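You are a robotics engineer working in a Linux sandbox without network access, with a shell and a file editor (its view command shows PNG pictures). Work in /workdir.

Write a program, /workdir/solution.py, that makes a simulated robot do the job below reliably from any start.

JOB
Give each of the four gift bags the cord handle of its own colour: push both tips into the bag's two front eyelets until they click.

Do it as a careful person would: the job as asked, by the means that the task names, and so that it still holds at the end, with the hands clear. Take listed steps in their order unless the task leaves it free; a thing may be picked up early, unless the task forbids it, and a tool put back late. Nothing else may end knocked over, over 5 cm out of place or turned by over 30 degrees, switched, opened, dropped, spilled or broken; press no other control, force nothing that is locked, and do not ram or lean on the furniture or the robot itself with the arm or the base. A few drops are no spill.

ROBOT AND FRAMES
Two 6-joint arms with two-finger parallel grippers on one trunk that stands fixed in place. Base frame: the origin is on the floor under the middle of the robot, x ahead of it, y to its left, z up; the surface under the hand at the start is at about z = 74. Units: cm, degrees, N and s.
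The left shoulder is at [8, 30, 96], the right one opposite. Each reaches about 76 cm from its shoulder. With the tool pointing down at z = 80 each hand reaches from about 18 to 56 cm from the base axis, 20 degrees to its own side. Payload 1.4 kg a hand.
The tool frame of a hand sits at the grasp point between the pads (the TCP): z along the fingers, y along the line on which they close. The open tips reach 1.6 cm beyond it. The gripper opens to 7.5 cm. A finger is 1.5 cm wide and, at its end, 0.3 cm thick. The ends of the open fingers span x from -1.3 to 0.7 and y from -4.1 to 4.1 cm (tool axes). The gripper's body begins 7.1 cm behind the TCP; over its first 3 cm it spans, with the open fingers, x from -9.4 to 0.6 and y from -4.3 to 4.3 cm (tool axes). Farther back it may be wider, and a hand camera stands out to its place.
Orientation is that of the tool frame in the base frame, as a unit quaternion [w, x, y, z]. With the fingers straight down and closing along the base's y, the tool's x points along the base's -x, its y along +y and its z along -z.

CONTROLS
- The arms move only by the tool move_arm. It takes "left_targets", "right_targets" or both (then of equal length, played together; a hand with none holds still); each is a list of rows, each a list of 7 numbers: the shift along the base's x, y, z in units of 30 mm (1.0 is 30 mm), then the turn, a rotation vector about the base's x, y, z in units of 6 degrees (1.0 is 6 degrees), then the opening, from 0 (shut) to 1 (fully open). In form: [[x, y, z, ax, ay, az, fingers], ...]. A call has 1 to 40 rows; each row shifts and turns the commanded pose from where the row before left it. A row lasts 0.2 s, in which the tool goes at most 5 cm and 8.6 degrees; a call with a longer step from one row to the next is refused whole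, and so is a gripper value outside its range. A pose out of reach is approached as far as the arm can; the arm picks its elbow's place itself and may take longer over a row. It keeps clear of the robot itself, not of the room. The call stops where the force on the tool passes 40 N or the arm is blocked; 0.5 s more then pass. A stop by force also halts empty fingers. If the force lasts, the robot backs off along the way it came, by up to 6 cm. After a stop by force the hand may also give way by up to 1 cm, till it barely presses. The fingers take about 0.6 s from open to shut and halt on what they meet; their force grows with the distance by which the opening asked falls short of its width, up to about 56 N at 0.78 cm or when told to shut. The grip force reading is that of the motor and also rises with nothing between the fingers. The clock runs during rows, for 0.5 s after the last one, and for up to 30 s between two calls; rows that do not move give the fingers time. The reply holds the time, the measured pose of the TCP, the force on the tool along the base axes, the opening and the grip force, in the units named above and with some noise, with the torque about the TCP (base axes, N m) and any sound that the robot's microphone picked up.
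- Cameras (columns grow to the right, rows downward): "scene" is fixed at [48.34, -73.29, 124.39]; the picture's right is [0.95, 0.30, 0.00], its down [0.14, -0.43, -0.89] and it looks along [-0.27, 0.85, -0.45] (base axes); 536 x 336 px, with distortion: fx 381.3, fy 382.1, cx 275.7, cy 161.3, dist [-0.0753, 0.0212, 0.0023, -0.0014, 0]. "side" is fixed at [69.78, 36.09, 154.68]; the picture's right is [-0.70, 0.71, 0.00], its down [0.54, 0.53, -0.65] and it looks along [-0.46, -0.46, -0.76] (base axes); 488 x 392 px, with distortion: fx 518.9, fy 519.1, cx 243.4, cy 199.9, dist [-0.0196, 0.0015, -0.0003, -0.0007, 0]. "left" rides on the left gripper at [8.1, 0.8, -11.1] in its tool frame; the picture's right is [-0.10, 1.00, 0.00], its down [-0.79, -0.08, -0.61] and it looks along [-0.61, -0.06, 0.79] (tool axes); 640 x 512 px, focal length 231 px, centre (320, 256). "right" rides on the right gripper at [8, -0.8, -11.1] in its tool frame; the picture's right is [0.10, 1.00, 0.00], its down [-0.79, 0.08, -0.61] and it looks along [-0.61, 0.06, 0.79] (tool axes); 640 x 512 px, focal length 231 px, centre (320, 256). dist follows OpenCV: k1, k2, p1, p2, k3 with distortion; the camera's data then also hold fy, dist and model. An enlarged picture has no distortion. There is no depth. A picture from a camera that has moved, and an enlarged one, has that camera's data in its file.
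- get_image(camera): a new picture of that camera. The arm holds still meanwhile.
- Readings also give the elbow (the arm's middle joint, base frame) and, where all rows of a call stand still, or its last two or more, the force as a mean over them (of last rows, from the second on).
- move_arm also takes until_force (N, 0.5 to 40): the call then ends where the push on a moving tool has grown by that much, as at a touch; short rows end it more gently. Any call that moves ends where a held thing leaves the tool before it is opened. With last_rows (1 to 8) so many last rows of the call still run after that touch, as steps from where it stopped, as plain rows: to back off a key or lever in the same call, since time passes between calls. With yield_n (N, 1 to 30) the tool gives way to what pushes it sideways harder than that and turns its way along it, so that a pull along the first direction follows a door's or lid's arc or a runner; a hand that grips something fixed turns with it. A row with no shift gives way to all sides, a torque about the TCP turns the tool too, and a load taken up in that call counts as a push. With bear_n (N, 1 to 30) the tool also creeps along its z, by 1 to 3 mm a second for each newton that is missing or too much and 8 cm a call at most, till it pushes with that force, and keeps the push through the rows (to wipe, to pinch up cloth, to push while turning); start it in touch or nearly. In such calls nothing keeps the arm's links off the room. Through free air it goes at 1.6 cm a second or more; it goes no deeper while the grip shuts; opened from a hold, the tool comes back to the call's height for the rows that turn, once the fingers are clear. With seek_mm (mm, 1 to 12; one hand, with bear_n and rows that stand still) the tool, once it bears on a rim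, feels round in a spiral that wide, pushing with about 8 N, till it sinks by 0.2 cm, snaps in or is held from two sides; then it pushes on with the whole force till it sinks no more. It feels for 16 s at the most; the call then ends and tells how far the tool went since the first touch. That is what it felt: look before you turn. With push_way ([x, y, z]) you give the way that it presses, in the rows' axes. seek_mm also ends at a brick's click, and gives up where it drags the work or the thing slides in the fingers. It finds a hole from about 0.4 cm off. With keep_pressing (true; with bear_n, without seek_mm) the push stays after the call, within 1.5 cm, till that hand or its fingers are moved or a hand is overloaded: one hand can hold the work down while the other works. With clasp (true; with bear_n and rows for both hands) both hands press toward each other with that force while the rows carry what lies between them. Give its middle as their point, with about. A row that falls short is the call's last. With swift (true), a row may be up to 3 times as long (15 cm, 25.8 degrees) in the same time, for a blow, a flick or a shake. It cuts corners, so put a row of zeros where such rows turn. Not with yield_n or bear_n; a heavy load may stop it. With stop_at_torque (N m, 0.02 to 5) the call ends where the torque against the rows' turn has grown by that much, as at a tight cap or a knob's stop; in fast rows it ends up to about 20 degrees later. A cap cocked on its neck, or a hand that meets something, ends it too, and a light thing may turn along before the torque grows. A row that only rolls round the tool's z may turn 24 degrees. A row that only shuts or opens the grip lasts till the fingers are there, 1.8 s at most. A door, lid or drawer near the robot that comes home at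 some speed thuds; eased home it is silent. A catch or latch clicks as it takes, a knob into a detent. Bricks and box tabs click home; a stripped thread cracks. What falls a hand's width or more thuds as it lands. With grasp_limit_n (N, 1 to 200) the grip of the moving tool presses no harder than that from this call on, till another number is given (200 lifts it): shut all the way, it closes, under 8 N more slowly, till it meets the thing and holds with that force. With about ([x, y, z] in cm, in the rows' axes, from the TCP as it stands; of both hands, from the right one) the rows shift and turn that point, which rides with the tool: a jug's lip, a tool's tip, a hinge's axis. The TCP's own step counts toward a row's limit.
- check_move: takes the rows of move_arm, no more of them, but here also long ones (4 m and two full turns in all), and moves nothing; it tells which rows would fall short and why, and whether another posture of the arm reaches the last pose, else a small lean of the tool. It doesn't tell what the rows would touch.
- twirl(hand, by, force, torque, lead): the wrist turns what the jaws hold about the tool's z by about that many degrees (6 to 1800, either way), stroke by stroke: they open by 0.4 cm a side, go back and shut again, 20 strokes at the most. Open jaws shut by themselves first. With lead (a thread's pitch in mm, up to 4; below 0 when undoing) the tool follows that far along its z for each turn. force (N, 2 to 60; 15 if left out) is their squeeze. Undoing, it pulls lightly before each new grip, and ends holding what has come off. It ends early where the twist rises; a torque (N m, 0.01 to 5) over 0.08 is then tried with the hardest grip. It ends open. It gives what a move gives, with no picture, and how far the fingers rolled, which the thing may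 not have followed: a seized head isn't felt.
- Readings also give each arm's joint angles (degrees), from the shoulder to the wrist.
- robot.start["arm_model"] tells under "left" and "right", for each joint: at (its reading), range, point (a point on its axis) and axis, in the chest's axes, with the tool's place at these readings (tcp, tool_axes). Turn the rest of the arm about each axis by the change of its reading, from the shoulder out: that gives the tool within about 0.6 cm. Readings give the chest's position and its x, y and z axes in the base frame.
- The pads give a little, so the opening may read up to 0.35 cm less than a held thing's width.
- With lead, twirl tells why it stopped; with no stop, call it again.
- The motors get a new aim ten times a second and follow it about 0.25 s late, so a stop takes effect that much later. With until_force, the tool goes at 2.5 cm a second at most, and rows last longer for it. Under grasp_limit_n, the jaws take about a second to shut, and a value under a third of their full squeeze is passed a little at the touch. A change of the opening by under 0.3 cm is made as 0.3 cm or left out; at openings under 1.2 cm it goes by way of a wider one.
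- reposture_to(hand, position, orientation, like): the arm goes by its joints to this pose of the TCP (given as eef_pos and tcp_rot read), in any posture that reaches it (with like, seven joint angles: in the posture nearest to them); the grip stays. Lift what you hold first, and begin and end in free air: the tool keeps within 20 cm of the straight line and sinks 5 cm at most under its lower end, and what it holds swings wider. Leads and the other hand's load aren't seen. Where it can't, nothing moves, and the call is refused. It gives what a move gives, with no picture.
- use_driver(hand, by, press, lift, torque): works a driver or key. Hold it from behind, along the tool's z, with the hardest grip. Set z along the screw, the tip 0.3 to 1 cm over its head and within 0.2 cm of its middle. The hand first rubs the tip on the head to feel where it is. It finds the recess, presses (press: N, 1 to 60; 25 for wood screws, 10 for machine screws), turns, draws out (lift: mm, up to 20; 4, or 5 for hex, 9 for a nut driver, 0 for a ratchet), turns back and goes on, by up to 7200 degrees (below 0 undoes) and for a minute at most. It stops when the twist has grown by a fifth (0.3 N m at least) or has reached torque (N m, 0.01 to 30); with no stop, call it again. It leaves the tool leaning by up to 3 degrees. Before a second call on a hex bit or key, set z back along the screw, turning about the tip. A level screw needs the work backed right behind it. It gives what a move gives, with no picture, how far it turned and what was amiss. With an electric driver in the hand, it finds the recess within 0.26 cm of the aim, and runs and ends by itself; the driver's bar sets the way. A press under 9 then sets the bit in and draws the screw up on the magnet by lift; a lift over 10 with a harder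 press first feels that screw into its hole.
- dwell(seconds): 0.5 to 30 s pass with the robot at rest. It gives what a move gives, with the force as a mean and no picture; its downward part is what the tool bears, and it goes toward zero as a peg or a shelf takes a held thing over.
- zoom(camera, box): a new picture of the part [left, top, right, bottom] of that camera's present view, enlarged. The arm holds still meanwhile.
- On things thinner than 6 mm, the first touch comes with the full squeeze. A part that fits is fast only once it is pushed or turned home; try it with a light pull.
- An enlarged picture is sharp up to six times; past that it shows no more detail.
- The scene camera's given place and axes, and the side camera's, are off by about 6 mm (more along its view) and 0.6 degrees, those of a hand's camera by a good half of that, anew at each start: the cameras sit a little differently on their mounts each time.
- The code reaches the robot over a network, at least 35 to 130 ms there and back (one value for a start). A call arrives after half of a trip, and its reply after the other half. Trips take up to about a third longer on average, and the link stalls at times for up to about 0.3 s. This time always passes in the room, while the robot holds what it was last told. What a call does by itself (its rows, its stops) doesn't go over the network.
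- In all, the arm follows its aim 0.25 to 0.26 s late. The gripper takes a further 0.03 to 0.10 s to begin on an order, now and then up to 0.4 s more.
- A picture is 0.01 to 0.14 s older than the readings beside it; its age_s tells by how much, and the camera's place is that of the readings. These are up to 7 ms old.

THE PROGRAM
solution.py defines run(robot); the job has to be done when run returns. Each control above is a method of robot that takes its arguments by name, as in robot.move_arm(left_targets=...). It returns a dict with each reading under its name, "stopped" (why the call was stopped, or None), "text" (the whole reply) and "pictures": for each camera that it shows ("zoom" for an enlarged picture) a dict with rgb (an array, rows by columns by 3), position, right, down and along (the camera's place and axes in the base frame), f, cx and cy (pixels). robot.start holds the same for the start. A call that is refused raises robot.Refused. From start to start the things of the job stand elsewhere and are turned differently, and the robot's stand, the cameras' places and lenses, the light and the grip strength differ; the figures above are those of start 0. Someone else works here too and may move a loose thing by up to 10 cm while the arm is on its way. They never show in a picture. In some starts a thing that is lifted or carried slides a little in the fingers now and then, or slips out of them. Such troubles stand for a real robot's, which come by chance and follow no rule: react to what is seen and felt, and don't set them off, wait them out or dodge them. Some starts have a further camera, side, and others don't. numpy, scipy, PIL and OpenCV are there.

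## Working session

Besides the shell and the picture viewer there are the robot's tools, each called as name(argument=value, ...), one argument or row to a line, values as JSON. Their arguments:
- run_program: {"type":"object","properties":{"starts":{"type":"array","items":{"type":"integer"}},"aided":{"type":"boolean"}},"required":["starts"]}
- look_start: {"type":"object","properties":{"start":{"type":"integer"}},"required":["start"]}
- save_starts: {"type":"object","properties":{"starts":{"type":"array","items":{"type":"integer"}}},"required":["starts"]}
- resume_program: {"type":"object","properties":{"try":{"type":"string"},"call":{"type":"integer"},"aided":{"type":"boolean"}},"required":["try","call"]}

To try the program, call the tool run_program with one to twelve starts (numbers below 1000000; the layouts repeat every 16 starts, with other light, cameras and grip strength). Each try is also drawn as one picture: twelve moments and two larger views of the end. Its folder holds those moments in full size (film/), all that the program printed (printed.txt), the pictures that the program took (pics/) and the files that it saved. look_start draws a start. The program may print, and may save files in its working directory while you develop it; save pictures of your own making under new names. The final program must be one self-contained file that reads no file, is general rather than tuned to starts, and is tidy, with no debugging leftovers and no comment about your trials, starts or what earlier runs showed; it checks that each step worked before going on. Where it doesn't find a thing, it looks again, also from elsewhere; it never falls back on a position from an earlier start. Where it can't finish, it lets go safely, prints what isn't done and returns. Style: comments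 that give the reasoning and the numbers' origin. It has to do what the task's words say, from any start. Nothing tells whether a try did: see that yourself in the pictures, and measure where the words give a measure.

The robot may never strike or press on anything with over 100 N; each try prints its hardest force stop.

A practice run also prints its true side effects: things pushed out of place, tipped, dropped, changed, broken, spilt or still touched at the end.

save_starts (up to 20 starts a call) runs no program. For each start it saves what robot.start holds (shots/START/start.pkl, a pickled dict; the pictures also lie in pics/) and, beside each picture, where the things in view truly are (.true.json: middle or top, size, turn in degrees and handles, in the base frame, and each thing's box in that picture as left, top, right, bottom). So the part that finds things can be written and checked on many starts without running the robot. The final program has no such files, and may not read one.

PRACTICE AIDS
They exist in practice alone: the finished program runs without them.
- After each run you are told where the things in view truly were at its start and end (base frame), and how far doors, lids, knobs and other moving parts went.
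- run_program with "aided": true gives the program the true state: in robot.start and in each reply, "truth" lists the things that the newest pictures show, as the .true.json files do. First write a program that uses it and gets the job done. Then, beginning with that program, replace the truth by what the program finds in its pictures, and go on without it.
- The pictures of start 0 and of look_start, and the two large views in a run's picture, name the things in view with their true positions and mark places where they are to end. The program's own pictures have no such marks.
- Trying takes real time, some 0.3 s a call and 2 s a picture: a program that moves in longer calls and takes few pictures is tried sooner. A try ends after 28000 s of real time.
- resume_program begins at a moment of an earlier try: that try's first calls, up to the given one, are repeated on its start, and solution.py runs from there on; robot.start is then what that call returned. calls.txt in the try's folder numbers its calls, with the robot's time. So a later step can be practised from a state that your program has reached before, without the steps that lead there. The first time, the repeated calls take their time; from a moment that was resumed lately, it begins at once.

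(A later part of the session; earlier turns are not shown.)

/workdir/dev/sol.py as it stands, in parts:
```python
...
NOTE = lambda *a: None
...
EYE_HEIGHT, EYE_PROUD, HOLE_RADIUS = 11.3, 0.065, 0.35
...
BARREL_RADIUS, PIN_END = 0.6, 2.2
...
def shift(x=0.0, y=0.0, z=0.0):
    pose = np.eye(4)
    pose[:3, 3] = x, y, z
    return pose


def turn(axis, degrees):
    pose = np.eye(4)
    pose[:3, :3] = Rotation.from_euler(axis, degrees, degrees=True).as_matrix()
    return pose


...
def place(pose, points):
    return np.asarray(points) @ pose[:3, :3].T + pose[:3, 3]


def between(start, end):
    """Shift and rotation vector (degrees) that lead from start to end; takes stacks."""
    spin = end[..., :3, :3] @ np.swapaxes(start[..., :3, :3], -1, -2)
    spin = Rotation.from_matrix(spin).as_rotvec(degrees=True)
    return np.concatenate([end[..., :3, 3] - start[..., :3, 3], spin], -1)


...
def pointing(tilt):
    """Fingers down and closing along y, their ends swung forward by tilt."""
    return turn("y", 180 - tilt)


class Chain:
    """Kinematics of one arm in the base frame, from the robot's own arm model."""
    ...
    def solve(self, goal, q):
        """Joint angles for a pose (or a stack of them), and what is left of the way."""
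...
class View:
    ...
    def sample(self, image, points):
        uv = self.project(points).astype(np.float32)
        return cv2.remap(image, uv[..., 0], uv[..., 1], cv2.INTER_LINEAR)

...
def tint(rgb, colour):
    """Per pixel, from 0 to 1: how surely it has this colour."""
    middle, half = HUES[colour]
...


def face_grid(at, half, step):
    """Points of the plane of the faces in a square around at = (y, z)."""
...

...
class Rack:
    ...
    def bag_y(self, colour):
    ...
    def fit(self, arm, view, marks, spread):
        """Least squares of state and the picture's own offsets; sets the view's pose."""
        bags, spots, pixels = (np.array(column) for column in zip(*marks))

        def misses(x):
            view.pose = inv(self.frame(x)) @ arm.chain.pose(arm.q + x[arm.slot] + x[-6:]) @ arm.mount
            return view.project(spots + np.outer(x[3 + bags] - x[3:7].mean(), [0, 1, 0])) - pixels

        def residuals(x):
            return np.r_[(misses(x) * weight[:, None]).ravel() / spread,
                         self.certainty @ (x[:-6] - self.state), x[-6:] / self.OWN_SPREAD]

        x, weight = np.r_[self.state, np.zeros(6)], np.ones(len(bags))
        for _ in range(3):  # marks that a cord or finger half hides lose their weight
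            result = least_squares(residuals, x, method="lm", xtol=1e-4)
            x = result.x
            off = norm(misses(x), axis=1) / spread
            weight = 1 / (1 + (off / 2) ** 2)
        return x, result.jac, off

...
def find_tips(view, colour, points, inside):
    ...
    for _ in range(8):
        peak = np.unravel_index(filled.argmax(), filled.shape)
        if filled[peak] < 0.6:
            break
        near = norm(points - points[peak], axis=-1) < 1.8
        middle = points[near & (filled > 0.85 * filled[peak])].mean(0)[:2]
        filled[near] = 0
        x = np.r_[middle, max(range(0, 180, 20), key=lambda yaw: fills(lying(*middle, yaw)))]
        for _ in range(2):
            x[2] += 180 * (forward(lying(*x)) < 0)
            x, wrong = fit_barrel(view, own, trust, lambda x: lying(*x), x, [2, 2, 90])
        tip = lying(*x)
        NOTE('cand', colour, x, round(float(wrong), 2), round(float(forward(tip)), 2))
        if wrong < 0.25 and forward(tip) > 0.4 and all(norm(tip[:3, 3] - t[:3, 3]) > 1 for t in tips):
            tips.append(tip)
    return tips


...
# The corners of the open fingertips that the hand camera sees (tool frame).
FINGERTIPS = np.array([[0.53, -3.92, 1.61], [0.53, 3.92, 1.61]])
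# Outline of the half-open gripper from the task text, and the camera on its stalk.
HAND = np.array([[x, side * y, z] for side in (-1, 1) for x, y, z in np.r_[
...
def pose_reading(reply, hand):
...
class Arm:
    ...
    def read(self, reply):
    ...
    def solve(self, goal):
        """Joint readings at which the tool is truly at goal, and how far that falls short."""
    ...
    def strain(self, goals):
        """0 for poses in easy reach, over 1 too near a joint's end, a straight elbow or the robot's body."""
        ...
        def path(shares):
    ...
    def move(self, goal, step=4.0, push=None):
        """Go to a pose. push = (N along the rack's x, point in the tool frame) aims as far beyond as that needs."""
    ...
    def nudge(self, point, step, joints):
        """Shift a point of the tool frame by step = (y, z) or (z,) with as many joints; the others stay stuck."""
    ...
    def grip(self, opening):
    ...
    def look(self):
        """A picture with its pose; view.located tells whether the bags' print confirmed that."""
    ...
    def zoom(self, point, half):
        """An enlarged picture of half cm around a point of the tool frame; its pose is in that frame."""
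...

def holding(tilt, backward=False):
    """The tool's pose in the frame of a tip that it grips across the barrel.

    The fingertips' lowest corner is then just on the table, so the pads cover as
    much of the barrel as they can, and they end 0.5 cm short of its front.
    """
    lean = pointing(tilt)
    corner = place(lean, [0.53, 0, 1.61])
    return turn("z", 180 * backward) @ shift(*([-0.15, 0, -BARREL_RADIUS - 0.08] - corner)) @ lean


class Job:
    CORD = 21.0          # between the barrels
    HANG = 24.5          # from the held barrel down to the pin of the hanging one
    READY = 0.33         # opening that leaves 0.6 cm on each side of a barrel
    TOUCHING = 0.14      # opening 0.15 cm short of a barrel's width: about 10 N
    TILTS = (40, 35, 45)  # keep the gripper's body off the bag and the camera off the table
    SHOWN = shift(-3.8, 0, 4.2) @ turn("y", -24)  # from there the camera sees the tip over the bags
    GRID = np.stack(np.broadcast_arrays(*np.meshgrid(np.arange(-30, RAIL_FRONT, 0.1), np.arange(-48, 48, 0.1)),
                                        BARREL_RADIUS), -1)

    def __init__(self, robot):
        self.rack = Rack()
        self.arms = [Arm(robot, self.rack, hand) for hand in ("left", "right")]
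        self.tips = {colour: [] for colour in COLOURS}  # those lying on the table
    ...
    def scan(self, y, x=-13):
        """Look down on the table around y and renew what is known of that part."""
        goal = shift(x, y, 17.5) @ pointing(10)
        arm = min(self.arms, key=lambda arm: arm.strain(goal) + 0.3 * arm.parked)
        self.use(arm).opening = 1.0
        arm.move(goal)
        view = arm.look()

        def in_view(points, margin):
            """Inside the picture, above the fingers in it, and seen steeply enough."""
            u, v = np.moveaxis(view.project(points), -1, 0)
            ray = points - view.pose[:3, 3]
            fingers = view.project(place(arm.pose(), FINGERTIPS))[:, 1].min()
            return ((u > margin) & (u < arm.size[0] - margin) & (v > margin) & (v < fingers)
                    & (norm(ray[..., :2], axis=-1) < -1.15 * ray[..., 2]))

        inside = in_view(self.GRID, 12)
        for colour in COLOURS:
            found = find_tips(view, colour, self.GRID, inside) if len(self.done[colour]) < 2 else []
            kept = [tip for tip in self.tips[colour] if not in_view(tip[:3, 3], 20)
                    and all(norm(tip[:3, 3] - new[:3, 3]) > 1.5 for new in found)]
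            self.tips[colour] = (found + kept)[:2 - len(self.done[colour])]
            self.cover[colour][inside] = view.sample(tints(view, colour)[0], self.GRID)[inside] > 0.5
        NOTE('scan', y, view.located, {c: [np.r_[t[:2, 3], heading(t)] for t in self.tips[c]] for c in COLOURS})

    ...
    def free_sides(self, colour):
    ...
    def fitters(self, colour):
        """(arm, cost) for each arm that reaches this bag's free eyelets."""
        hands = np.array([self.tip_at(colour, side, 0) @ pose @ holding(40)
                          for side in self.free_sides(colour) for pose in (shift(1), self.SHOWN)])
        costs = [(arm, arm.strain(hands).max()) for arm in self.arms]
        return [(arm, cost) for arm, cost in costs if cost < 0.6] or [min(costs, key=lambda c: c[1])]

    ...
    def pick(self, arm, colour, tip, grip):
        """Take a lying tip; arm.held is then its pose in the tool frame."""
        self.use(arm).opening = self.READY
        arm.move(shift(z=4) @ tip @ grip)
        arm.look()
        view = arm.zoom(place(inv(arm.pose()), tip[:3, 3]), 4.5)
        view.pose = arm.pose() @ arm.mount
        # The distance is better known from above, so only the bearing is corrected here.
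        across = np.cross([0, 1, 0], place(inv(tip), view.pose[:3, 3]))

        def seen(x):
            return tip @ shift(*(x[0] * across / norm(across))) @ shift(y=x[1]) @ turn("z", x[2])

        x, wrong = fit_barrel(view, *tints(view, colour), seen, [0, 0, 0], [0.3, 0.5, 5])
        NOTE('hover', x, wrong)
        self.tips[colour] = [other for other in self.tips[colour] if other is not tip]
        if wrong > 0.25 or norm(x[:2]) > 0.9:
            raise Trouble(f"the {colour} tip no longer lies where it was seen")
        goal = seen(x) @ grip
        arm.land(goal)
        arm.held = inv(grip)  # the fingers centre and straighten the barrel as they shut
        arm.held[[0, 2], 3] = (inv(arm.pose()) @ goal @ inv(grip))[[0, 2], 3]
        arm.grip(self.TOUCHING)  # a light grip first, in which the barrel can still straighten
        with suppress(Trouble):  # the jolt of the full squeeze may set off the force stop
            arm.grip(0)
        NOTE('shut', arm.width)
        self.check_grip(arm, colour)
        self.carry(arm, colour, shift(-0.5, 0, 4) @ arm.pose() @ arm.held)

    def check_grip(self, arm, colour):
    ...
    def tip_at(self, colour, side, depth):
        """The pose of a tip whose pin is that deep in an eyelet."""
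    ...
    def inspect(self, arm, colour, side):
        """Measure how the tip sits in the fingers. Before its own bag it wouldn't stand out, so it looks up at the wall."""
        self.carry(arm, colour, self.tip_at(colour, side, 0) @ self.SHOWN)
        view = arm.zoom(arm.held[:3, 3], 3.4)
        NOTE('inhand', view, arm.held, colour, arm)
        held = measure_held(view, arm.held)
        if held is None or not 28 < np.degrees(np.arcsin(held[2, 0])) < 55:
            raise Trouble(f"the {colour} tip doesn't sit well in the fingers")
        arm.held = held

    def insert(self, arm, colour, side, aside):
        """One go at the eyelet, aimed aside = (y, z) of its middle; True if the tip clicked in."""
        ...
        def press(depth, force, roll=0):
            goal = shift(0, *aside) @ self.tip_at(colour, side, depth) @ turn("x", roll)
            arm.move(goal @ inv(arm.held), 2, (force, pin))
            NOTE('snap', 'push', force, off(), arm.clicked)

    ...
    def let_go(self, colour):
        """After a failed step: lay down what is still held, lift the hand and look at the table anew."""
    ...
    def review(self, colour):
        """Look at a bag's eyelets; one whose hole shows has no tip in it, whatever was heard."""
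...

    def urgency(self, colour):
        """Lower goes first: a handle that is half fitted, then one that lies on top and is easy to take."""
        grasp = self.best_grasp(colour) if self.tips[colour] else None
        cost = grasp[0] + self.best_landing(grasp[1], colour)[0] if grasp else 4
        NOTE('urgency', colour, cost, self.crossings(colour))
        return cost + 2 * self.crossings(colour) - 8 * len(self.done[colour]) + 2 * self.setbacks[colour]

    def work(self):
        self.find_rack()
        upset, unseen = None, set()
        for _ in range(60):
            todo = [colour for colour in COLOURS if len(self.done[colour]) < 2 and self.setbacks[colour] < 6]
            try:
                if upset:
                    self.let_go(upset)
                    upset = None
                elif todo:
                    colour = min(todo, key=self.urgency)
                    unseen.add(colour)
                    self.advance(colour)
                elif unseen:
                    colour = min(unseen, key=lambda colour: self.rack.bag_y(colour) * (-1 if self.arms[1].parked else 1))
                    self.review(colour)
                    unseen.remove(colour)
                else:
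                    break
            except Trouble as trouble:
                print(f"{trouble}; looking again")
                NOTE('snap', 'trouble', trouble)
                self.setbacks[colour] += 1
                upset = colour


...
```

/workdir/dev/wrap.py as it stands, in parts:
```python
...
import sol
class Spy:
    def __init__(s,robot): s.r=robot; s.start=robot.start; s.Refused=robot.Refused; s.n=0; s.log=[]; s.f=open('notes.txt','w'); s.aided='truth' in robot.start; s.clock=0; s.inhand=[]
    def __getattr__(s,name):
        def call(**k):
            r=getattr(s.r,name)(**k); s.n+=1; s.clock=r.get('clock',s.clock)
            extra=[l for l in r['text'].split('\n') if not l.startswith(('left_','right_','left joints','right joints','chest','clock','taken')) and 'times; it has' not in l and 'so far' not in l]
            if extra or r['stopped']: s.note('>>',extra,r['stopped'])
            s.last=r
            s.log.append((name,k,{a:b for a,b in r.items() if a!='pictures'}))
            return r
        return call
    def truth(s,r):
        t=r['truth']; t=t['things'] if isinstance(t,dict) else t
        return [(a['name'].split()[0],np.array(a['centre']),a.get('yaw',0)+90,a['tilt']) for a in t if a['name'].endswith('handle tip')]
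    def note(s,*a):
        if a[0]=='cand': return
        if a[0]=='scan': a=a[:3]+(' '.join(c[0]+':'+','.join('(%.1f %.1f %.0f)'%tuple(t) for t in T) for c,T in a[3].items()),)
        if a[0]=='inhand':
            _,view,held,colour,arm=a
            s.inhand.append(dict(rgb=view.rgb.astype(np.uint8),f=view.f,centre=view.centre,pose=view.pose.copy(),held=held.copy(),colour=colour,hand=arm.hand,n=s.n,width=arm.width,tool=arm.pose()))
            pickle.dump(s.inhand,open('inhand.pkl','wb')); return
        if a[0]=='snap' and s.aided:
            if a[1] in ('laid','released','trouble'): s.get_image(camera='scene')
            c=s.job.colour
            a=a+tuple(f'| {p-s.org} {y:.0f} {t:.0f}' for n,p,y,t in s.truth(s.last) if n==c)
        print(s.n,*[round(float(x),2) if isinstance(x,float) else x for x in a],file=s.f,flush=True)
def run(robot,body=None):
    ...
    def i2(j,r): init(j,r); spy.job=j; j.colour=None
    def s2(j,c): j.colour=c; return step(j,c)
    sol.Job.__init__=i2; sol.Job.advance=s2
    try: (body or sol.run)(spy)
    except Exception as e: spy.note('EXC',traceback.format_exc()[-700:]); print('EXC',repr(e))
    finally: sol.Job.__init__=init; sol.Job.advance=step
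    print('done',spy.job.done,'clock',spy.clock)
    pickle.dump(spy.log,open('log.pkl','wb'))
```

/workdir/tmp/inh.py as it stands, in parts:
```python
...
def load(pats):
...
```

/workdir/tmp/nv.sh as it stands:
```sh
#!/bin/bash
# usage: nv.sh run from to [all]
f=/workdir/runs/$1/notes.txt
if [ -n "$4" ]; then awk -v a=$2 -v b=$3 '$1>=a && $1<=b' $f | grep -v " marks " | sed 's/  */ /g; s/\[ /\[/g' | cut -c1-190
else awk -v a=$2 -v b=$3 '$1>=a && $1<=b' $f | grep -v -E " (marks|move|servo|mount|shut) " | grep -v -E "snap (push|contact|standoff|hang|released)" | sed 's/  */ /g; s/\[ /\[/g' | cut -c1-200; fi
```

```bash
cd /workdir && python3 -c "
import pickle,numpy as np,sys
sys.path.insert(0,'dev'); import sol
np.set_printoptions(precision=2,suppress=True,linewidth=200)
L=pickle.load(open('runs/020_start6/log.pkl','rb'))
S=pickle.load(open('shots/6/start.pkl','rb')); ch=sol.Chain(S,'left'); print(ch.zero,ch.low,ch.high)
for i in (253,255,256):
    n,k,r=L[i]; print(i+1,r['left_joint angles'])
r=L[253][2]; P=sol.pose_reading(r,'left')
for roll in (-12,-8,-4,0,4,8):
    G=sol.shift(*P[:3,3])@sol.turn('x',roll)@sol.shift(*-P[:3,3])@P
    print(roll,ch.solve(G,ch.zero),ch.solve(G,np.array(r['left_joint angles'])[ch.used]))
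"; grep -E "^25[0-9] |^26[0-9] " runs/020_start6/notes.txt | grep -v -E "marks|contact" | sed 's/  */ /g' | cut -c1-130 | sed -n 7,24p
```

```text
[11.2   7.08 89.28 83.22 90.56 10.78] [-148.  -88.    2.  -88.    2. -118.] [173. 118. 175.  88. 178. 118.]
254 [-17.4, -2.7, 0.0, 98.3, 80.3, 90.2, -18.6]
256 [-17.5, -2.7, 0.0, 98.2, 80.3, 90.2, -18.6]
257 [-17.5, -2.7, 0.0, 98.2, 80.3, 90.2, -18.6]
-12 (array([-24.39,   1.31,  94.87,  84.6 ,  78.78, -25.2 ]), np.float64(8.003508937042137e-05)) (array([-24.39,   1.31,  94.87,  84.6 ,  78.78, -25.2 ]), np.float64(8.239174265187452e-06))
-8 (array([-22.14,  -0.19,  96.  ,  83.02,  82.47, -22.93]), np.float64(4.708799012326973e-05)) (array([-22.14,  -0.19,  96.  ,  83.02,  82.47, -22.93]), np.float64(0.0010433440220008045))
-4 (array([-19.79,  -1.54,  97.14,  81.57,  86.28, -20.71]), np.float64(2.3922847393857997e-05)) (array([-19.79,  -1.54,  97.14,  81.57,  86.28, -20.71]), np.float64(7.030569526236958e-05))
0 (array([-17.37,  -2.73,  98.3 ,  80.26,  90.21, -18.52]), np.float64(1.0109270134267693e-05)) (array([-17.37,  -2.73,  98.3 ,  80.26,  90.21, -18.52]), np.float64(5.9684212601060685e-05))
4 (array([-14.88,  -3.75,  99.46,  79.1 ,  94.25, -16.36]), np.float64(3.312235392207495e-06)) (array([-14.88,  -3.75,  99.46,  79.1 ,  94.25, -16.36]), np.float64(8.493867924980354e-05))
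8 (array([-12.36,  -4.58, 100.61,  78.07,  98.36, -14.21]), np.float64(9.285111139598343e-07)) (array([-12.36,  -4.59, 100.61,  78.07,  98.36, -14.21]), np.float64(0.0011113115823833115))
253 snap push 4 [ 0.48 -0.08 0.06] False | [-9.1 2.4 0.6] 179 90 | [-1.4 8.8 11.3] 0 89
254 move right [-2.2 8.77 12.39] [-0.15 0.23 -0.13 0.58 0.27 0.18] [ 0.09 -0.21 0.66 -0.67 -0.54 0.18] [-1. 1. -1. 1. -1. -1.] [-1
254 snap push 10 [ 0.95 -0.25 0.14] False | [-9.1 2.4 0.6] 179 90 | [-1.2 8.8 11.3] 0 89
255 snap seen [ 0.55 -0. 0. ] False | [-9.1 2.4 0.6] 179 90 | [-1.2 8.8 11.3] 0 89
256 move right [-2. 8.62 12.37] [ 0.21 0.07 -0.2 1.11 0.73 -0.06] [-0.5 0.11 0.18 -0.63 -1.29 0.3 ] [-1. -1. 1. -1. -1. 1.] [-8.8 
256 snap push 12 [ 0.8 -0.08 0.23] False | [-9. 2.5 0.6] 179 90 | [-1.1 8.8 11.3] 0 90
257 snap relaxed [ 0.26 0.25 -0.05] False | [-9. 2.5 0.6] 179 90 | [-1.1 8.8 11.3] 0 90
258 move right [-3.6 8.77 12.39] [-0.49 -0.5 0.14 -1.49 0.73 0.14] [ 0.19 -0.3 -0.17 2.09 0.21 -0.05] [ 1. 1. -1. 1. 1. 1.] [-2.4 
258 snap push 0 [-0.1 0.52 -0.1 ] False | [-9. 2.5 0.6] 179 90 | [-1.1 8.8 11.3] -1 91
259 move right [-5. 8.77 12.39] [-1.78 -0.63 0.03 -2.79 2.63 1.49] [ 0.93 -0.92 0.4 4.16 -0.9 -0.23] [ 1. -1. 1. 1. 1. 1.] [ 8.8 7
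260 move right [-4.1 8.77 12.39] [-0.86 -0.59 0.22 -1.92 2.11 0.82] [ 0.15 -0.08 -1.31 3.96 -0.96 -0.34] [ 0.86 1. -1. 1. -1. -1. 
261 move right [-3.4 8.77 12.39] [-0.34 -0.4 0.11 -1.39 0.09 -0.05] [ 0.27 -0.2 -0.05 1.46 0.77 -0. ] [-1. 1. -1. 1. -1. -1.] [-2.
262 servo [ 0.62 -0.01 0.01]
262 snap standoff | [-9. 2.5 0.6] 179 90 | [-1.1 8.8 11.3] -1 90
263 move right [-2.8 8.77 12.39] [-0.29 -0.14 0.04 -0.7 0.52 0.32] [ 0.14 0.11 -0.55 1.22 -0.11 -0.18] [ 1. 1. -1. 1. -0.46 -1. ] 
263 snap push 0 [ 0.5 0.14 -0.01] False | [-9. 2.5 0.6] 179 90 | [-1.1 8.8 11.3] 0 90
267 move right [-2.5 8.77 12.39] [-0.42 0.21 -0.14 -0.55 0.24 0.63] [ 0.48 0.44 -0.66 0.69 0.04 -0.21] [-1. 0.2 -1. 1. -1. -1. ] [
267 snap push 4 [ 0.93 -0.23 0.15] False | [-9. 2.5 0.6] 179 90 | [-1.1 8.8 11.3] 0 89
```

```bash
cd /workdir && python3 -c "
import pickle,numpy as np,sys
sys.path.insert(0,'dev'); import sol
np.set_printoptions(precision=2,suppress=True,linewidth=200)
L=pickle.load(open('runs/020_start6/log.pkl','rb'))
S=pickle.load(open('shots/6/start.pkl','rb')); ch=sol.Chain(S,'right'); print(ch.zero)
r=L[253][2]; P=sol.pose_reading(r,'right'); print(r['right_joint angles'])
for roll in (-12,-8,-4,0,4,8):
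    G=sol.shift(*P[:3,3])@sol.turn('x',roll)@sol.shift(*-P[:3,3])@P
    print(roll,ch.solve(G,ch.zero),ch.solve(G,np.array(r['right_joint angles'])[ch.used]))
"; grep -E "grasp yellow" runs/020_start6/notes.txt
```

```text
[42.18 13.01 82.42 84.47 90.25 41.18]
[54.1, 65.0, 0.0, 34.8, 52.4, 119.0, 45.7]
-12 (array([ 55.92,  77.63,  10.38,  71.74, 125.89,  43.66]), np.float64(2.548258484626784)) (array([ 55.92,  81.73,   2.  ,  76.26, 125.9 ,  43.78]), np.float64(2.526973334700363))
-8 (array([ 55.31,  79.25,   6.45,  71.89, 123.61,  44.42]), np.float64(1.6014942636129568)) (array([ 55.31,  81.43,   2.  ,  74.  , 123.6 ,  44.35]), np.float64(1.4972101499958423))
-4 (array([ 54.67,  72.98,  18.8 ,  63.04, 121.27,  44.95]), np.float64(0.28963508561154677)) (array([ 54.67,  77.81,   8.92,  68.09, 121.27,  44.95]), np.float64(0.2925667785693291))
0 (array([ 54.01,  65.08,  34.65,  52.54, 118.92,  45.63]), np.float64(0.0004436953081657651)) (array([ 54.01,  65.08,  34.65,  52.54, 118.92,  45.63]), np.float64(0.0006585184242682501))
4 (array([ 53.33,  59.23,  46.53,  43.57, 116.52,  46.26]), np.float64(0.0009711985822731168)) (array([ 53.33,  59.24,  46.52,  43.58, 116.52,  46.26]), np.float64(0.00028213293727146193))
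8 (array([ 52.63,  55.1 ,  55.13,  36.24, 114.11,  47.02]), np.float64(0.0006049837616668377)) (array([ 52.63,  55.11,  55.12,  36.24, 114.11,  47.02]), np.float64(1.6460915322497364e-05))
230 grasp yellow right 0.1 [-12.19   9.71] 0.75
298 grasp yellow right 0.0 [-9.57  2.57] -1.62
```

```bash
cd /workdir && ls runs/021_start12/pics | grep -E "right.png|left.png" | awk -F_ '$1>=320 && $1<=345' | tr '\n' ' '; ls runs/021_start12/pics | grep -E "right.png|left.png" | tail -4 | tr '\n' ' '; grep -n -m1 -B0 "review blue" runs/021_start12/notes.txt
```

```text
328_right.png 330_right.png 333_left.png 335_left.png 337_left.png 341_right.png 344_left.png 512_left.png 514_left.png 516_left.png 518_left.png 430:294 review blue True [0.   0.77]
```

```bash
cd /workdir && python3 tmp/mont.py tmp/m.png 2 0.9 runs/021_start12/pics/330_right.png runs/021_start12/pics/518_left.png
```

```text
(no output)
```

View /workdir/tmp/m.png

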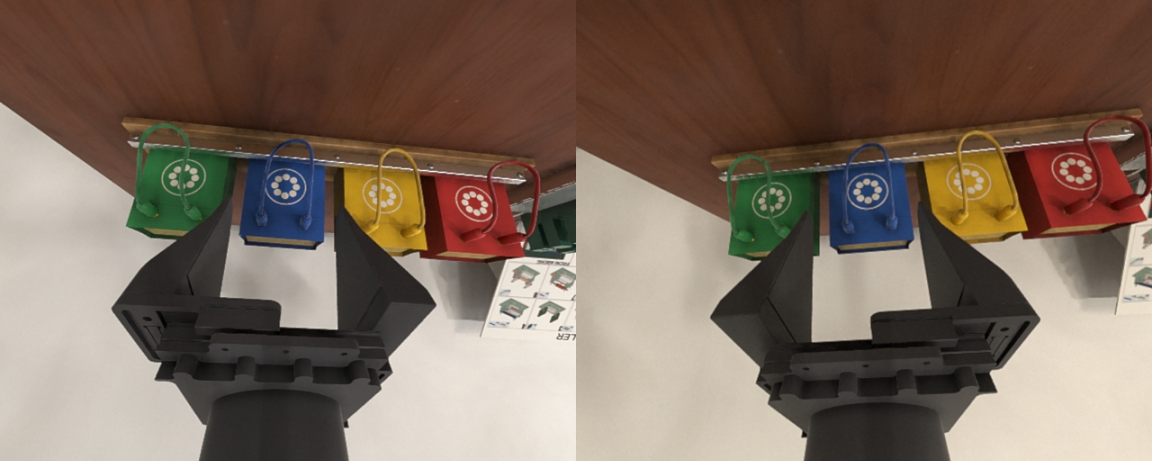

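```bash
cd /workdir && python3 - <<'EOF'
s=open('/workdir/dev/sol.py').read()
def rep(a,b):
    global s
    assert s.count(a)==1,(s.count(a),a)
    s=s.replace(a,b)
rep('''        arm.grip(self.TOUCHING)  # a light grip first, in which the barrel can still straighten
        with suppress(Trouble):  # the jolt of the full squeeze may set off the force stop
            arm.grip(0)
        NOTE('shut', arm.width)
        self.check_grip(arm, colour)
''','''        # On the hard table a jolt may set off the force stop, though the grip is good.
        with suppress(Trouble):
            arm.grip(0)
        with suppress(Trouble):
            arm.nudge(np.zeros(3), [0.6], arm.SHOULDER)
        NOTE('shut', arm.width)
        self.check_grip(arm, colour)
''')
rep('''    TOUCHING = 0.14      # opening 0.15 cm short of a barrel's width: about 10 N
''','')
rep('''    much of the barrel as they can, and they end 0.5 cm short of its front.
    """
    lean = pointing(tilt)
    corner = place(lean, [0.53, 0, 1.61])
    return turn("z", 180 * backward) @ shift(*([-0.15, 0, -BARREL_RADIUS - 0.08] - corner)) @ lean
''','''    much of the barrel as they can, and it lies in the middle of GRIP_RANGE.
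    """
    lean = pointing(tilt)
    corner = [np.mean(GRIP_RANGE) - 0.1, 0, -BARREL_RADIUS - 0.08]  # the hand meets the table 0.1 cm early
    return turn("z", 180 * backward) @ shift(*(corner - place(lean, FINGER_CORNER))) @ lean
''')
rep('''def holding(tilt''','''# Where along a tip the fingertips' lowest corner may lie: farther back they hold
# only its cone, farther forward they meet the bag before it is home.
GRIP_RANGE = -0.85, 0.33


def holding(tilt''')
rep('''FINGERTIPS = np.array([[0.53, -3.92, 1.61], [0.53, 3.92, 1.61]])
''','''FINGER_CORNER = np.array([0.53, 0, 1.61])
FINGERTIPS = FINGER_CORNER + [[0, -3.92, 0], [0, 3.92, 0]]
''')
rep('''        if held is None or not 28 < np.degrees(np.arcsin(held[2, 0])) < 55:
''','''        if (held is None or not 28 < np.degrees(np.arcsin(held[2, 0])) < 55
                or not GRIP_RANGE[0] < place(inv(held), FINGER_CORNER)[0] < GRIP_RANGE[1]):
''')
rep('''        for _ in range(2):
            self.move(above, 0.5)
            if norm(between(self.pose(), above)[:2]) < 0.25:''','''        for _ in range(3):
            self.move(above, 0.5)
            if norm(between(self.pose(), above)[:2]) < 0.22:''')
rep('''                          for side in self.free_sides(colour) for pose in (shift(1), self.SHOWN)])''',
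'''                          for side in self.free_sides(colour)
                          for pose in (shift(1) @ turn("x", 4), shift(1) @ turn("x", -4), self.SHOWN)])''')
rep('''            goal = shift(0, *aside) @ self.tip_at(colour, side, depth) @ turn("x", roll)
            arm.move(goal @ inv(arm.held), 2, (force, pin))
''','''            goals = [shift(0, *aside) @ self.tip_at(colour, side, depth) @ turn("x", angle) @ inv(arm.held)
                     for angle in (roll, 0)]
            arm.move(goals[int(arm.strain(goals[0]) > 1)], 2, (force, pin))  # a stretched arm rolls one way only
''')
a=s.index("        view = arm.look()\n        scores = ")
b=s.index("    def urgency")
s=s[:a]+'''        if arm.look().located:
            view = arm.zoom(place(inv(arm.pose()), [0, self.rack.bag_y(colour), EYE_HEIGHT]), 4.5)
            view.pose = arm.pose() @ arm.mount
            covered = [view.sample(tint(view.rgb, colour), face_grid(eyelet[1:], 0.2, 0.05)).mean()
                       for eyelet in (self.rack.eyelet(colour, side) for side in (0, 1))]
            NOTE('review', colour, self.done[colour], np.array(covered))
            self.done[colour] = [side for side in self.done[colour] if covered[side] > 0.35]

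'''+s[b:]
rep('''                if upset:
                    self.let_go(upset)
''','''                if upset:
                    self.let_go(upset)
''')
open('/workdir/dev/sol.py','w').write(s)
w=open('/workdir/dev/wrap.py').read()
if 'PRE' not in w:
    w=w.replace("    def s2(j,c): j.colour=c; return step(j,c)\n","""    def s2(j,c):
        if PRE and j.colour is None:
            j.colour=c
            for k in sol.COLOURS: j.review(k)
        j.colour=c; return step(j,c)
""").replace("class Spy:","PRE=True\nclass Spy:")
    open('/workdir/dev/wrap.py','w').write(w)
EOF
python3 -c "import sys; sys.path.insert(0,'dev'); import wrap"
```

```text
(no output)
```

run_program(
  starts=[16,17,22,27,36],
  aided=true,
)

```text
start 16: the program ran to its end; ended at 480 s after 315 calls; force stops 0; side effects: none; picture: runs/022_start16/film.png
truly, at the start (base frame, cm): red cord handle middle [30.5, -12.9, 74.3]; red handle tip middle [36.1, -8.9, 74.6], turned -76.0 degrees; red handle tip middle [37.3, -13.7, 74.6], turned -76.0 degrees; yellow cord handle middle [27.4, 8.7, 74.3]; yellow handle tip middle [34.3, 8.7, 74.6], turned -111.0 degrees; yellow handle tip middle [32.5, 4.1, 74.6], turned -111.0 degrees; blue cord handle middle [33.6, -21.2, 74.3]; blue handle tip middle [40.4, -19.6, 74.6], turned -98.0 degrees; blue handle tip middle [39.7, -24.6, 74.6], turned -98.0 degrees; green cord handle middle [32.6, -1.6, 74.3]; green handle tip middle [38.0, 2.7, 74.6], turned -73.0 degrees; green handle tip middle [39.5, -2.1, 74.6], turned -73.0 degrees; feed plate middle [47.5, 26.5, 75.3], turned 0.0 degrees; bridge middle [39.5, 34.2, 74.6], turned -90.0 degrees
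truly, at the end (base frame, cm): red cord handle middle [42.9, 10.2, 81.1]; red handle tip middle [46.2, 12.4, 85.3], turned -91.0 degrees; red handle tip middle [46.3, 7.4, 85.2], turned 68.0 degrees; yellow cord handle middle [42.8, -2.8, 81.3]; yellow handle tip middle [46.3, -5.2, 85.3], turned -90.0 degrees; yellow handle tip middle [46.2, -0.2, 85.4], turned 90.0 degrees; blue cord handle middle [43.0, -15.0, 81.2]; blue handle tip middle [46.3, -12.8, 85.3], turned -90.0 degrees; blue handle tip middle [46.3, -17.8, 85.3], turned 89.0 degrees; green cord handle middle [43.0, -27.6, 81.0]; green handle tip middle [46.3, -25.4, 85.3], turned -90.0 degrees; green handle tip middle [46.3, -30.4, 85.2], turned 75.0 degrees; bridge middle [39.5, 34.2, 74.6], turned -90.0 degrees; feed plate middle [47.5, 26.5, 75.3], turned 0.0 degrees; side cheek middle [55.0, 40.8, 78.1], turned -90.0 degrees; side cheek middle [55.0, 35.0, 78.1], turned -90.0 degrees
done {'red': [1, 0], 'yellow': [0, 1], 'green': [1, 0], 'blue': [1, 0]} clock 480.1

start 17: the program ran to its end; ended at 477 s after 300 calls; force stops 0; side effects: none; picture: runs/022_start17/film.png
truly, at the start (base frame, cm): red cord handle middle [35.9, -11.6, 74.3]; red handle tip middle [42.8, -12.0, 74.6], turned -115.0 degrees; red handle tip middle [40.6, -16.5, 74.6], turned -115.0 degrees; yellow cord handle middle [25.2, 6.7, 73.8]; yellow handle tip middle [29.0, 12.4, 74.6], turned -56.0 degrees; yellow handle tip middle [31.8, 8.3, 74.6], turned -56.0 degrees; blue cord handle middle [30.4, -26.5, 74.3]; blue handle tip middle [35.3, -21.7, 74.6], turned -66.0 degrees; blue handle tip middle [37.3, -26.2, 74.6], turned -66.0 degrees; green cord handle middle [33.3, 3.8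, 74.3]; green handle tip middle [40.0, 5.7, 74.6], turned -96.0 degrees; green handle tip middle [39.5, 0.7, 74.6], turned -96.0 degrees; feed plate middle [47.5, 31.5, 75.3], turned 0.0 degrees; bridge middle [39.5, 39.2, 74.6], turned -90.0 degrees
truly, at the end (base frame, cm): red cord handle middle [42.9, 15.0, 81.1]; red handle tip middle [46.3, 12.4, 85.3], turned 90.0 degrees; red handle tip middle [46.3, 17.4, 85.3], turned -90.0 degrees; yellow cord handle middle [43.0, 1.9, 81.2]; yellow handle tip middle [46.3, 4.8, 85.3], turned 95.0 degrees; yellow handle tip middle [46.3, -0.2, 85.3], turned -89.0 degrees; blue cord handle middle [43.0, -10.7, 81.1]; blue handle tip middle [46.3, -7.8, 85.2], turned 102.0 degrees; blue handle tip middle [46.2, -12.8, 85.3], turned -90.0 degrees; green cord handle middle [43.0, -22.6, 81.2]; green handle tip middle [46.3, -20.4, 85.3], turned -90.0 degrees; green handle tip middle [46.3, -25.4, 85.3], turned 102.0 degrees; bridge middle [39.5, 39.2, 74.6], turned -90.0 degrees; bridge middle [39.5, 44.8, 74.6], turned -90.0 degrees; feed plate middle [47.5, 31.5, 75.3], turned 0.0 degrees; side cheek middle [55.0, 40.0, 78.1], turned -90.0 degrees
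done {'red': [1, 0], 'yellow': [0, 1], 'green': [1, 0], 'blue': [0, 1]} clock 476.6

start 22: the program ran to its end; ended at 494 s after 317 calls; force stops 0; side effects: none; picture: runs/022_start22/film.png
truly, at the start (base frame, cm): red cord handle middle [31.4, 2.2, 74.3]; red handle tip middle [38.0, 4.1, 74.6], turned -95.0 degrees; red handle tip middle [37.6, -0.9, 74.6], turned -95.0 degrees; yellow cord handle middle [24.9, 23.2, 73.6]; yellow handle tip middle [30.6, 26.6, 74.6], turned -82.0 degrees; yellow handle tip middle [31.3, 21.7, 74.6], turned -82.0 degrees; blue cord handle middle [27.9, -16.3, 74.3]; blue handle tip middle [33.1, -11.8, 74.6], turned -71.0 degrees; blue handle tip middle [34.8, -16.5, 74.6], turned -71.0 degrees; green cord handle middle [36.0, 13.8, 74.3]; green handle tip middle [42.9, 13.5, 74.6], turned -114.0 degrees; green handle tip middle [40.9, 8.9, 74.6], turned -114.0 degrees; feed plate middle [47.5, 41.5, 75.3], turned 0.0 degrees; bridge middle [39.5, 49.2, 74.6], turned -90.0 degrees; bridge middle [39.5, 54.8, 74.6], turned -90.0 degrees; side cheek middle [55.0, 50.0, 78.1], turned -90.0 degrees
truly, at the end (base frame, cm): red cord handle middle [42.9, 25.0, 81.3]; red handle tip middle [46.3, 22.4, 85.4], turned 89.0 degrees; red handle tip middle [46.3, 27.4, 85.3], turned -90.0 degrees; yellow cord handle middle [42.9, 12.0, 81.3]; yellow handle tip middle [46.3, 14.8, 85.3], turned 74.0 degrees; yellow handle tip middle [46.3, 9.8, 85.3], turned -90.0 degrees; blue cord handle middle [42.9, -0.2, 81.2]; blue handle tip middle [46.3, -2.8, 85.3], turned 90.0 degrees; blue handle tip middle [46.3, 2.2, 85.3], turned -90.0 degrees; green cord handle middle [43.0, -13.2, 81.1]; green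 handle tip middle [46.3, -10.4, 85.3], turned 97.0 degrees; green handle tip middle [46.3, -15.4, 85.3], turned -90.0 degrees; feed plate middle [47.5, 41.5, 75.3], turned 0.0 degrees; bridge middle [39.5, 54.8, 74.6], turned -90.0 degrees; side cheek middle [55.0, 50.0, 78.1], turned -90.0 degrees; side cheek middle [55.0, 55.8, 78.1], turned -90.0 degrees
done {'red': [1, 0], 'yellow': [0, 1], 'green': [0, 1], 'blue': [1, 0]} clock 494.2

start 27: the program ran to its end; ended at 937 s after 491 calls; force stops 0; side effects: none; picture: runs/022_start27/film.png
truly, at the start (base frame, cm): red cord handle middle [35.3, -3.8, 74.3]; red handle tip middle [40.7, 0.5, 74.6], turned -72.0 degrees; red handle tip middle [42.2, -4.2, 74.6], turned -72.0 degrees; yellow cord handle middle [30.6, 9.1, 74.0]; yellow handle tip middle [36.7, 12.1, 74.6], turned -86.0 degrees; yellow handle tip middle [37.1, 7.1, 74.6], turned -86.0 degrees; blue cord handle middle [35.6, -16.5, 74.3]; blue handle tip middle [42.5, -17.5, 74.6], turned -119.0 degrees; blue handle tip middle [40.0, -21.9, 74.6], turned -119.0 degrees; green cord handle middle [37.8, 8.5, 74.3]; green handle tip middle [42.9, 13.3, 74.6], turned -76.0 degrees; green handle tip middle [44.1, 8.5, 74.6], turned -76.0 degrees; feed plate middle [52.5, 36.5, 75.3], turned 0.0 degrees; bridge middle [44.5, 44.2, 74.6], turned -90.0 degrees
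truly, at the end (base frame, cm): red cord handle middle [47.9, 19.8, 81.2]; red handle tip middle [51.2, 17.4, 85.3], turned -91.0 degrees; red handle tip middle [51.3, 22.4, 85.3], turned 89.0 degrees; yellow cord handle middle [46.9, 11.7, 78.1]; yellow handle tip middle [47.8, 12.7, 74.6], turned 89.0 degrees; yellow handle tip middle [51.2, 9.8, 85.3], turned 93.0 degrees; blue cord handle middle [48.0, -5.0, 81.2]; blue handle tip middle [51.3, -2.8, 85.3], turned -90.0 degrees; blue handle tip middle [51.3, -7.8, 85.3], turned 91.0 degrees; green cord handle middle [47.9, -18.0, 81.3]; green handle tip middle [51.3, -15.4, 85.3], turned -90.0 degrees; green handle tip middle [51.3, -20.4, 85.3], turned -88.0 degrees; bridge middle [44.5, 44.2, 74.6], turned -90.0 degrees; bridge middle [44.5, 49.8, 74.6], turned -90.0 degrees; feed plate middle [52.5, 36.5, 75.3], turned 0.0 degrees; bearing block middle [42.3, 56.8, 75.3], turned -90.0 degrees
the yellow tip doesn't sit well in the fingers; looking again
no yellow tip is to be seen; looking again
no yellow tip is to be seen; looking again
no yellow tip is to be seen; looking again
no yellow tip is to be seen; looking again
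no yellow tip is to be seen; looking again
done {'red': [0, 1], 'yellow': [1], 'green': [0, 1], 'blue': [1, 0]} clock 936.9

start 36: the program ran to its end; ended at 559 s after 323 calls; force stops 0; side effects: none; picture: runs/022_start36/film.png
truly, at the start (base frame, cm): red cord handle middle [32.4, -3.3, 74.3]; red handle tip middle [38.0, 0.8, 74.6], turned -74.0 degrees; red handle tip middle [39.3, -4.0, 74.6], turned -74.0 degrees; yellow cord handle middle [41.1, 24.5, 74.3]; yellow handle tip middle [47.9, 23.3, 74.6], turned -120.0 degrees; yellow handle tip middle [45.4, 19.0, 74.6], turned -120.0 degrees; blue cord handle middle [35.9, -18.4, 74.3]; blue handle tip middle [42.8, -17.9, 74.6], turned -107.0 degrees; blue handle tip middle [41.3, -22.7, 74.6], turned -107.0 degrees; green cord handle middle [41.5, 2.2, 74.3]; green handle tip middle [46.3, 2.4, 74.6], turned -80.0 degrees; green handle tip middle [47.2, -2.5, 74.6], turned -80.0 degrees; feed plate middle [52.5, 36.5, 75.3], turned 0.0 degrees; bridge middle [44.5, 44.2, 74.6], turned -90.0 degrees
truly, at the end (base frame, cm): red cord handle middle [47.8, 20.0, 81.3]; red handle tip middle [51.2, 17.4, 85.3], turned 90.0 degrees; red handle tip middle [51.3, 22.4, 85.3], turned -90.0 degrees; yellow cord handle middle [48.0, 7.0, 81.1]; yellow handle tip middle [51.3, 9.8, 85.2], turned 121.0 degrees; yellow handle tip middle [51.3, 4.8, 85.3], turned -90.0 degrees; blue cord handle middle [48.0, -5.0, 81.2]; blue handle tip middle [51.3, -2.8, 85.3], turned -90.0 degrees; blue handle tip middle [51.3, -7.8, 85.3], turned 89.0 degrees; green cord handle middle [48.1, -18.4, 81.4]; green handle tip middle [51.3, -20.4, 85.3], turned -90.0 degrees; green handle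 tip middle [51.3, -15.4, 85.3], turned 90.0 degrees; bridge middle [44.5, 44.2, 74.6], turned -90.0 degrees; bridge middle [44.5, 49.8, 74.6], turned -90.0 degrees; bearing block middle [42.3, 56.8, 75.3], turned -90.0 degrees; feed plate middle [52.5, 36.5, 75.3], turned 0.0 degrees
done {'red': [1, 0], 'yellow': [0, 1], 'green': [0, 1], 'blue': [1, 0]} clock 559.2
```

```bash
cd /workdir && n=$(grep -m1 trouble runs/022_start27/notes.txt | cut -d' ' -f1); tmp/nv.sh 022_start27 $((n-14)) $((n+12)) all | grep -v -E "urgency|snap (push|contact)" | cut -c1-140; grep -h review runs/022_*/notes.txt | sed 's/  */ /g' | cut -d' ' -f3- | awk -F'[][]' '{printf "%s[%s]%s; ", substr($1,1,1),$2,$4}'; python3 tmp/corner.py '022_*' | head -3 | cut -c1-600; ls runs/022_start27/pics | grep png | awk -F_ -v n=$n '$1>=n+5 && $1<=n+40' | tr '\n' ' '
```

```text
161 hover [-0.11 -0.02 -1.93] 0.06
162 move left [-16.54 10.64 2.98] [0.11 -0.07 0.13 -0.33 -0.29 -0.13] [-0.09 -0.24 0.12 -0.4 -0.16 -0.18] [1. 1. 1. -1. -1. -1.] [0.8 -0.3 1
163 move left [-16.54 10.64 1.98] [-0.07 -0.08 0.12 0. -0.15 -0.02] [0.27 -0.28 0.06 0.19 0.21 0.18] [-0.79 1. 1. -1. -1. -1. ] [-0.5 -1. 1.
164 land [-0.22 0.08 -0.18 0.52 0.49 0.16] [-0.7 0. 6.5]
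166 shut 1.06
167 move left [-16.86 10.81 6. ] [-0.01 0.03 -0. 0.29 -0.18 0.22] [0.2 0.08 -0.05 0.12 0.51 0.22] [1. -1. -1. 1. 1. 1.] [0.6 0.7 -2.2]
168 move left [-7.77 10.78 28.58] [0.4 -0.24 -1.34 0.92 1.37 0.06] [0.06 2.17 -0.07 -0.43 0.16 0.04] [-1. -1. -1. 1. -1. -1.] [-2.7 0.9 -2.3
169 move left [-5.57 1.29 28.58] [0.25 -0.15 -0. -0.29 -0.28 0.18] [-0.05 0.38 -0.42 -0.3 0.03 0.15] [1. 1. -1. 1. 1. 1.] [-2.9 2.9 -2.6]
169 snap hang | [-4.6 1.3 27.5] 0 90 | [-7.2 4.5 5.9] 196 9
170 move left [-5.57 1.29 25.58] [-0.03 -0.08 0.21 -0.25 -0.41 -0.29] [0.1 -0.43 0.35 -0.49 -0.04 -0.22] [-0.43 -1. 1. -1. 0.28 1. ] [2.8 -3
171 move left [-11.57 1.29 19.58] [-0.11 0.06 0.02 0.08 0. 0.05] [0.08 -0.2 0.21 0.09 0.11 0.09] [1. -1. 1. -1. 1. 1.] [2.1 -2.9 0.1]
172 snap laid | [-10.2 1.2 18.4] 0 90 | [-8.8 1.3 0.6] 175 90
173 move left [-7.21 8.79 16.17] [-0. -0.02 -0.59 0.66 0.46 0.25] [0.19 1.13 -0.19 -0.15 0.5 0.04] [-1. -1. 1. -1. 1. -1.] [1.2 -1.2 0.4]
174 held [0.05 -0.01 0.06 0. -0.59 0. ] 0.53 0.67
175 snap trouble the yellow tip doesn't sit well in the fingers | [-5.7 8.5 16.4] 1 114 | [-8.7 1.5 0.6] 170 90
176 move left [-7.2 8.81 16.76] [0.04 0.08 -0.03 -0. 0.1 0. ] [-0.18 0. 0. 0.05 -0.18 -0.04] [0. -0. 0. -0. 0. -0.] [0.6 -0.5 -0.5]
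177 move left [-8.99 17.81 5.49] [0.88 -0.3 0.57 -0.4 -1.38 0.19] [0.06 0.05 -1.15 -0.31 0.24 0.13] [-1. 1. 1. 1. -1. -1.] [-2.5 0. 1.4]
178 move left [-8.99 17.81 1.79] [0.02 0.1 0.03 -0.08 0.07 0.05] [-0.22 -0.09 0. 0.11 -0.18 -0.08] [0.48 1. 0.41 -1. 1. 1. ] [-1. 0.5 1.7]
180 move left [-8.99 17.81 6.49] [-0.11 -0.04 -0.14 -0.03 -0.05 -0.06] [0.12 0.1 0.37 -0.52 0.03 0.06] [-1. -1. -1. 1. -1. -0.79] [-0.4 -0.3
181 move left [-13. 17.85 17.5 ] [0.01 0.11 -1.24 0.68 2.29 0.2 ] [-0.21 2.63 -0.52 0.27 -0.05 -0. ] [-1. -1. -1. 1. -1. 1.] [-3.9 0.8 -1.4]
182 scan 17.85 True r: y:(-7.8 19.0 -7),(-9.0 2.3 -16) g:(-12.0 3.2 -103),(-5.2 14.4 -118) b:
182 shift green left 0.57 [-12.04 3.2 ] -102.58 [-12. -2.8] 0.0
183 move left [-11.83 4.16 5.49] [-0.14 0.09 -0.22 0.34 0.84 -0.11] [-0.05 0.61 -0.57 0.97 -0.1 -0.18] [1. 1. 1. -1. -1. -1.] [0.5 0.3 1.9]
185 hover [0.06 0.02 0.83] 0.02
186 move left [-11.56 4. 3.13] [-0.13 0.02 -0.14 0.18 0.7 -0.31] [-0.02 0.52 -0.65 1.07 -0.22 -0.36] [1. 1. 1. -1. -1. 1.] [0.7 0.9 1.1]
187 move left [-11.56 4. 2.13] [-0.03 -0.05 -0.02 0.1 0.09 -0.07] [0.1 0.09 -0.16 0.18 0.06 0.03] [-0.15 1. -1. -1. -1. -1. ] [-3. 1.9 1.7]
r[]0. 0.; y[]0. 0.; g[]0. 0.; b[]0. 0.01; g[1, 0]1. 1.; b[1, 0]1. 1.; y[0, 1]1. 1.; r[1, 0]0.98 0.98; r[]0. 0.; y[]0. 0.; g[]0. 0.; b[]0. 0.; g[1, 0]1. 1.; b[0, 1]1. 1.; y[0, 1]1. 1.; r[1, 0]0.99 0.99; r[]0.55 0.01; y[]0.01 0.01; g[]0. 0.; b[]0. 0.; r[1, 0]0.98 0.98; y[0, 1]1. 1.; b[1, 0]1. 1.; g[0, 1]1. 1.; r[]0.3 0. ; y[]0. 0.; g[]0. 0.; b[]0. 0.; g[0, 1]1. 1.; b[1, 0]1. 1.; y[1]0. 1.; r[0, 1]0.99 0.99; r[]0.67 0. ; y[]0. 0.; g[]0. 0.; b[]0. 0.; r[1, 0]0.99 1. ; y[0, 1]1. 1.; b[1, 0]1. 1.; g[0, 1]1. 1.; -0.71/-0.50:2 -0.47/-0.36:1 -0.44/-0.50:2 -0.44/-0.51:2 -0.42/-0.52:4 -0.39/-0.51:4 -0.37/-0.54:2 -0.36/-0.54:7 -0.36/-0.51:1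 -0.35/-0.52:1 -0.33/-0.54:3 -0.33/-0.53:1 -0.32/-0.53:1 -0.32/-0.53:2 -0.31/-0.53:3 -0.29/-0.53:1 -0.27/-0.51:1 -0.25/-0.53:3 -0.24/-0.52:1 -0.24/-0.55:5 -0.23/-0.55:5 -0.23/-0.53:2 -0.22/-0.52:1 -0.20/-0.51:1 -0.17/-0.53:1 -0.17/-0.55:3 -0.14/-0.55:6 -0.13/-0.51:1 -0.13/-0.56:4 -0.13/-0.52:4 -0.13/-0.52:1 -0.11/-0.51:3 -0.09/-0.50:1 -0.09/-0.54:3 -0.09/-0.52:0 -0.05/-0.49:2 -0.03/-0.53:1 0.06/-0.55:4 0.13/-0.53:1
corner x,z, dx, dz, land x, hover x
[-0.24 -0.52 -0.   -0.   -0.12 -0.04] [0.16 0.03 0.11 0.06 0.11 0.04]
187_scene.png 189_left.png 190_zoom.png 202_scene.png 204_zoom.png 205_scene.png 212_left.png 215_left.png 
```

```bash
cd /workdir && tmp/nv.sh 022_start27 18 330 | grep -E "urgency|grasp|shift|scan|landing|trouble|laid" | awk '$1>=150 || $1<30' | cut -c1-150 | head -48; ls runs/022_start27/pics | grep png | awk -F_ '$1>=20 && $1<=34' | tr '\n' ' '; ls runs/022_start27/pics | grep png | tail -22 | tr '\n' ' '
```

```text
18 scan -13 True r:(-11.8 -0.7 18),(-10.3 -5.4 19) y:(-15.8 10.9 7),(-15.4 6.0 4) g:(-9.7 12.1 15),(-8.4 7.3 15) b:(-10.0 -18.2 -28),(-12.4 -22.5 -29)
18 urgency red 0.1 0
18 urgency yellow 0.34 1
18 urgency green 0.12 1
18 urgency blue 0.0 0
158 urgency yellow 0.07 1
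158 urgency green 0.1 1
158 grasp yellow left 0.0 [-15.79 11.02] 7.97
158 landing 0.07 [-10. 1.29] 1
172 snap laid | [-10.2 1.2 18.4] 0 90 | [-8.8 1.3 0.6] 175 90
175 snap trouble the yellow tip doesn't sit well in the fingers | [-5.7 8.5 16.4] 1 114 | [-8.7 1.5 0.6] 170 90
182 scan 17.85 True r: y:(-7.8 19.0 -7),(-9.0 2.3 -16) g:(-12.0 3.2 -103),(-5.2 14.4 -118) b:
182 urgency yellow 0.2 3
182 urgency green 4 0
182 shift green left 0.57 [-12.04 3.2 ] -102.58 [-12. -2.8] 0.0
198 scan -2.8 True r: y:(-7.7 19.5 -9),(-9.1 1.7 -28) g:(-6.4 12.3 -38),(-12.4 -3.0 0) b:
198 urgency yellow 0.1 1
198 urgency green 0.1 0
198 grasp green right 0.1 [-12.38 -3. ] 0.08
198 landing 0.0 [-10. -14.89] 0
213 snap laid | [-8. -16. 0.6] 244 90 | [-10.2 -14.8 18.8] 0 90
233 scan -14.89 True r: y:(-9.2 1.5 -27),(-7.7 19.5 -9) g:(-7.3 -17.0 64) b:
233 urgency yellow 0.1 0
233 urgency green 0.0 0
233 grasp green right 0.0 [-7.28 -16.99] 64.32
259 urgency yellow 0.1 0
259 grasp yellow left 0.1 [-9.2 1.47] -27.18
259 landing 0.0 [-10. 2.29] 1
274 snap laid | [-7.9 0.3 0.6] 248 90 | [-10.3 2.1 18.4] 182 89
293 scan 2.29 True r: y: g: b:
293 urgency yellow 4 0
295 scan 0 True r: y: g: b:
297 scan 14 True r: y:(-8.7 -0.2 -121) g: b:
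297 shift yellow left 0.33 [-8.68 -0.19] -121.31 [-12. 7.46] 0.0
313 scan 7.46 True r: y: g: b:
313 urgency yellow 4 0
315 scan 0 True r: y: g: b:
317 scan 14 True r: y: g: b:
320 scan -14 True r: y: g: b:
323 scan 28 True r: y: g: b:
326 scan -28 True r: y: g: b:
328 scan 0 True r: y: g: b:
020_right.png 022_right.png 026_left.png 027_zoom.png 030_left.png 031_zoom.png 485_scene.png 489_right.png 492_left.png 494_left.png 497_right.png 500_left.png 503_right.png 505_right.png 509_left.png 512_right.png 515_left.png 518_right.png 519_scene.png 523_right.png 525_right.png 526_zoom.png 528_right.png 529_zoom.png 531_right.png 532_zoom.png 535_left.png 536_zoom.png 
```

```bash
cd /workdir && ls runs/022_start27/pics | grep png | awk -F_ '$1>=322 && $1<=360' | tr '\n' ' '; python3 tmp/mont.py tmp/m.png 3 0.66 runs/022_start27/pics/{027_zoom,204_zoom,022_right}.png
```

```text
323_left.png 329_scene.png 331_left.png 333_left.png 335_left.png 337_left.png 338_zoom.png 352_left.png 354_left.png 357_left.png 360_right.png 
```

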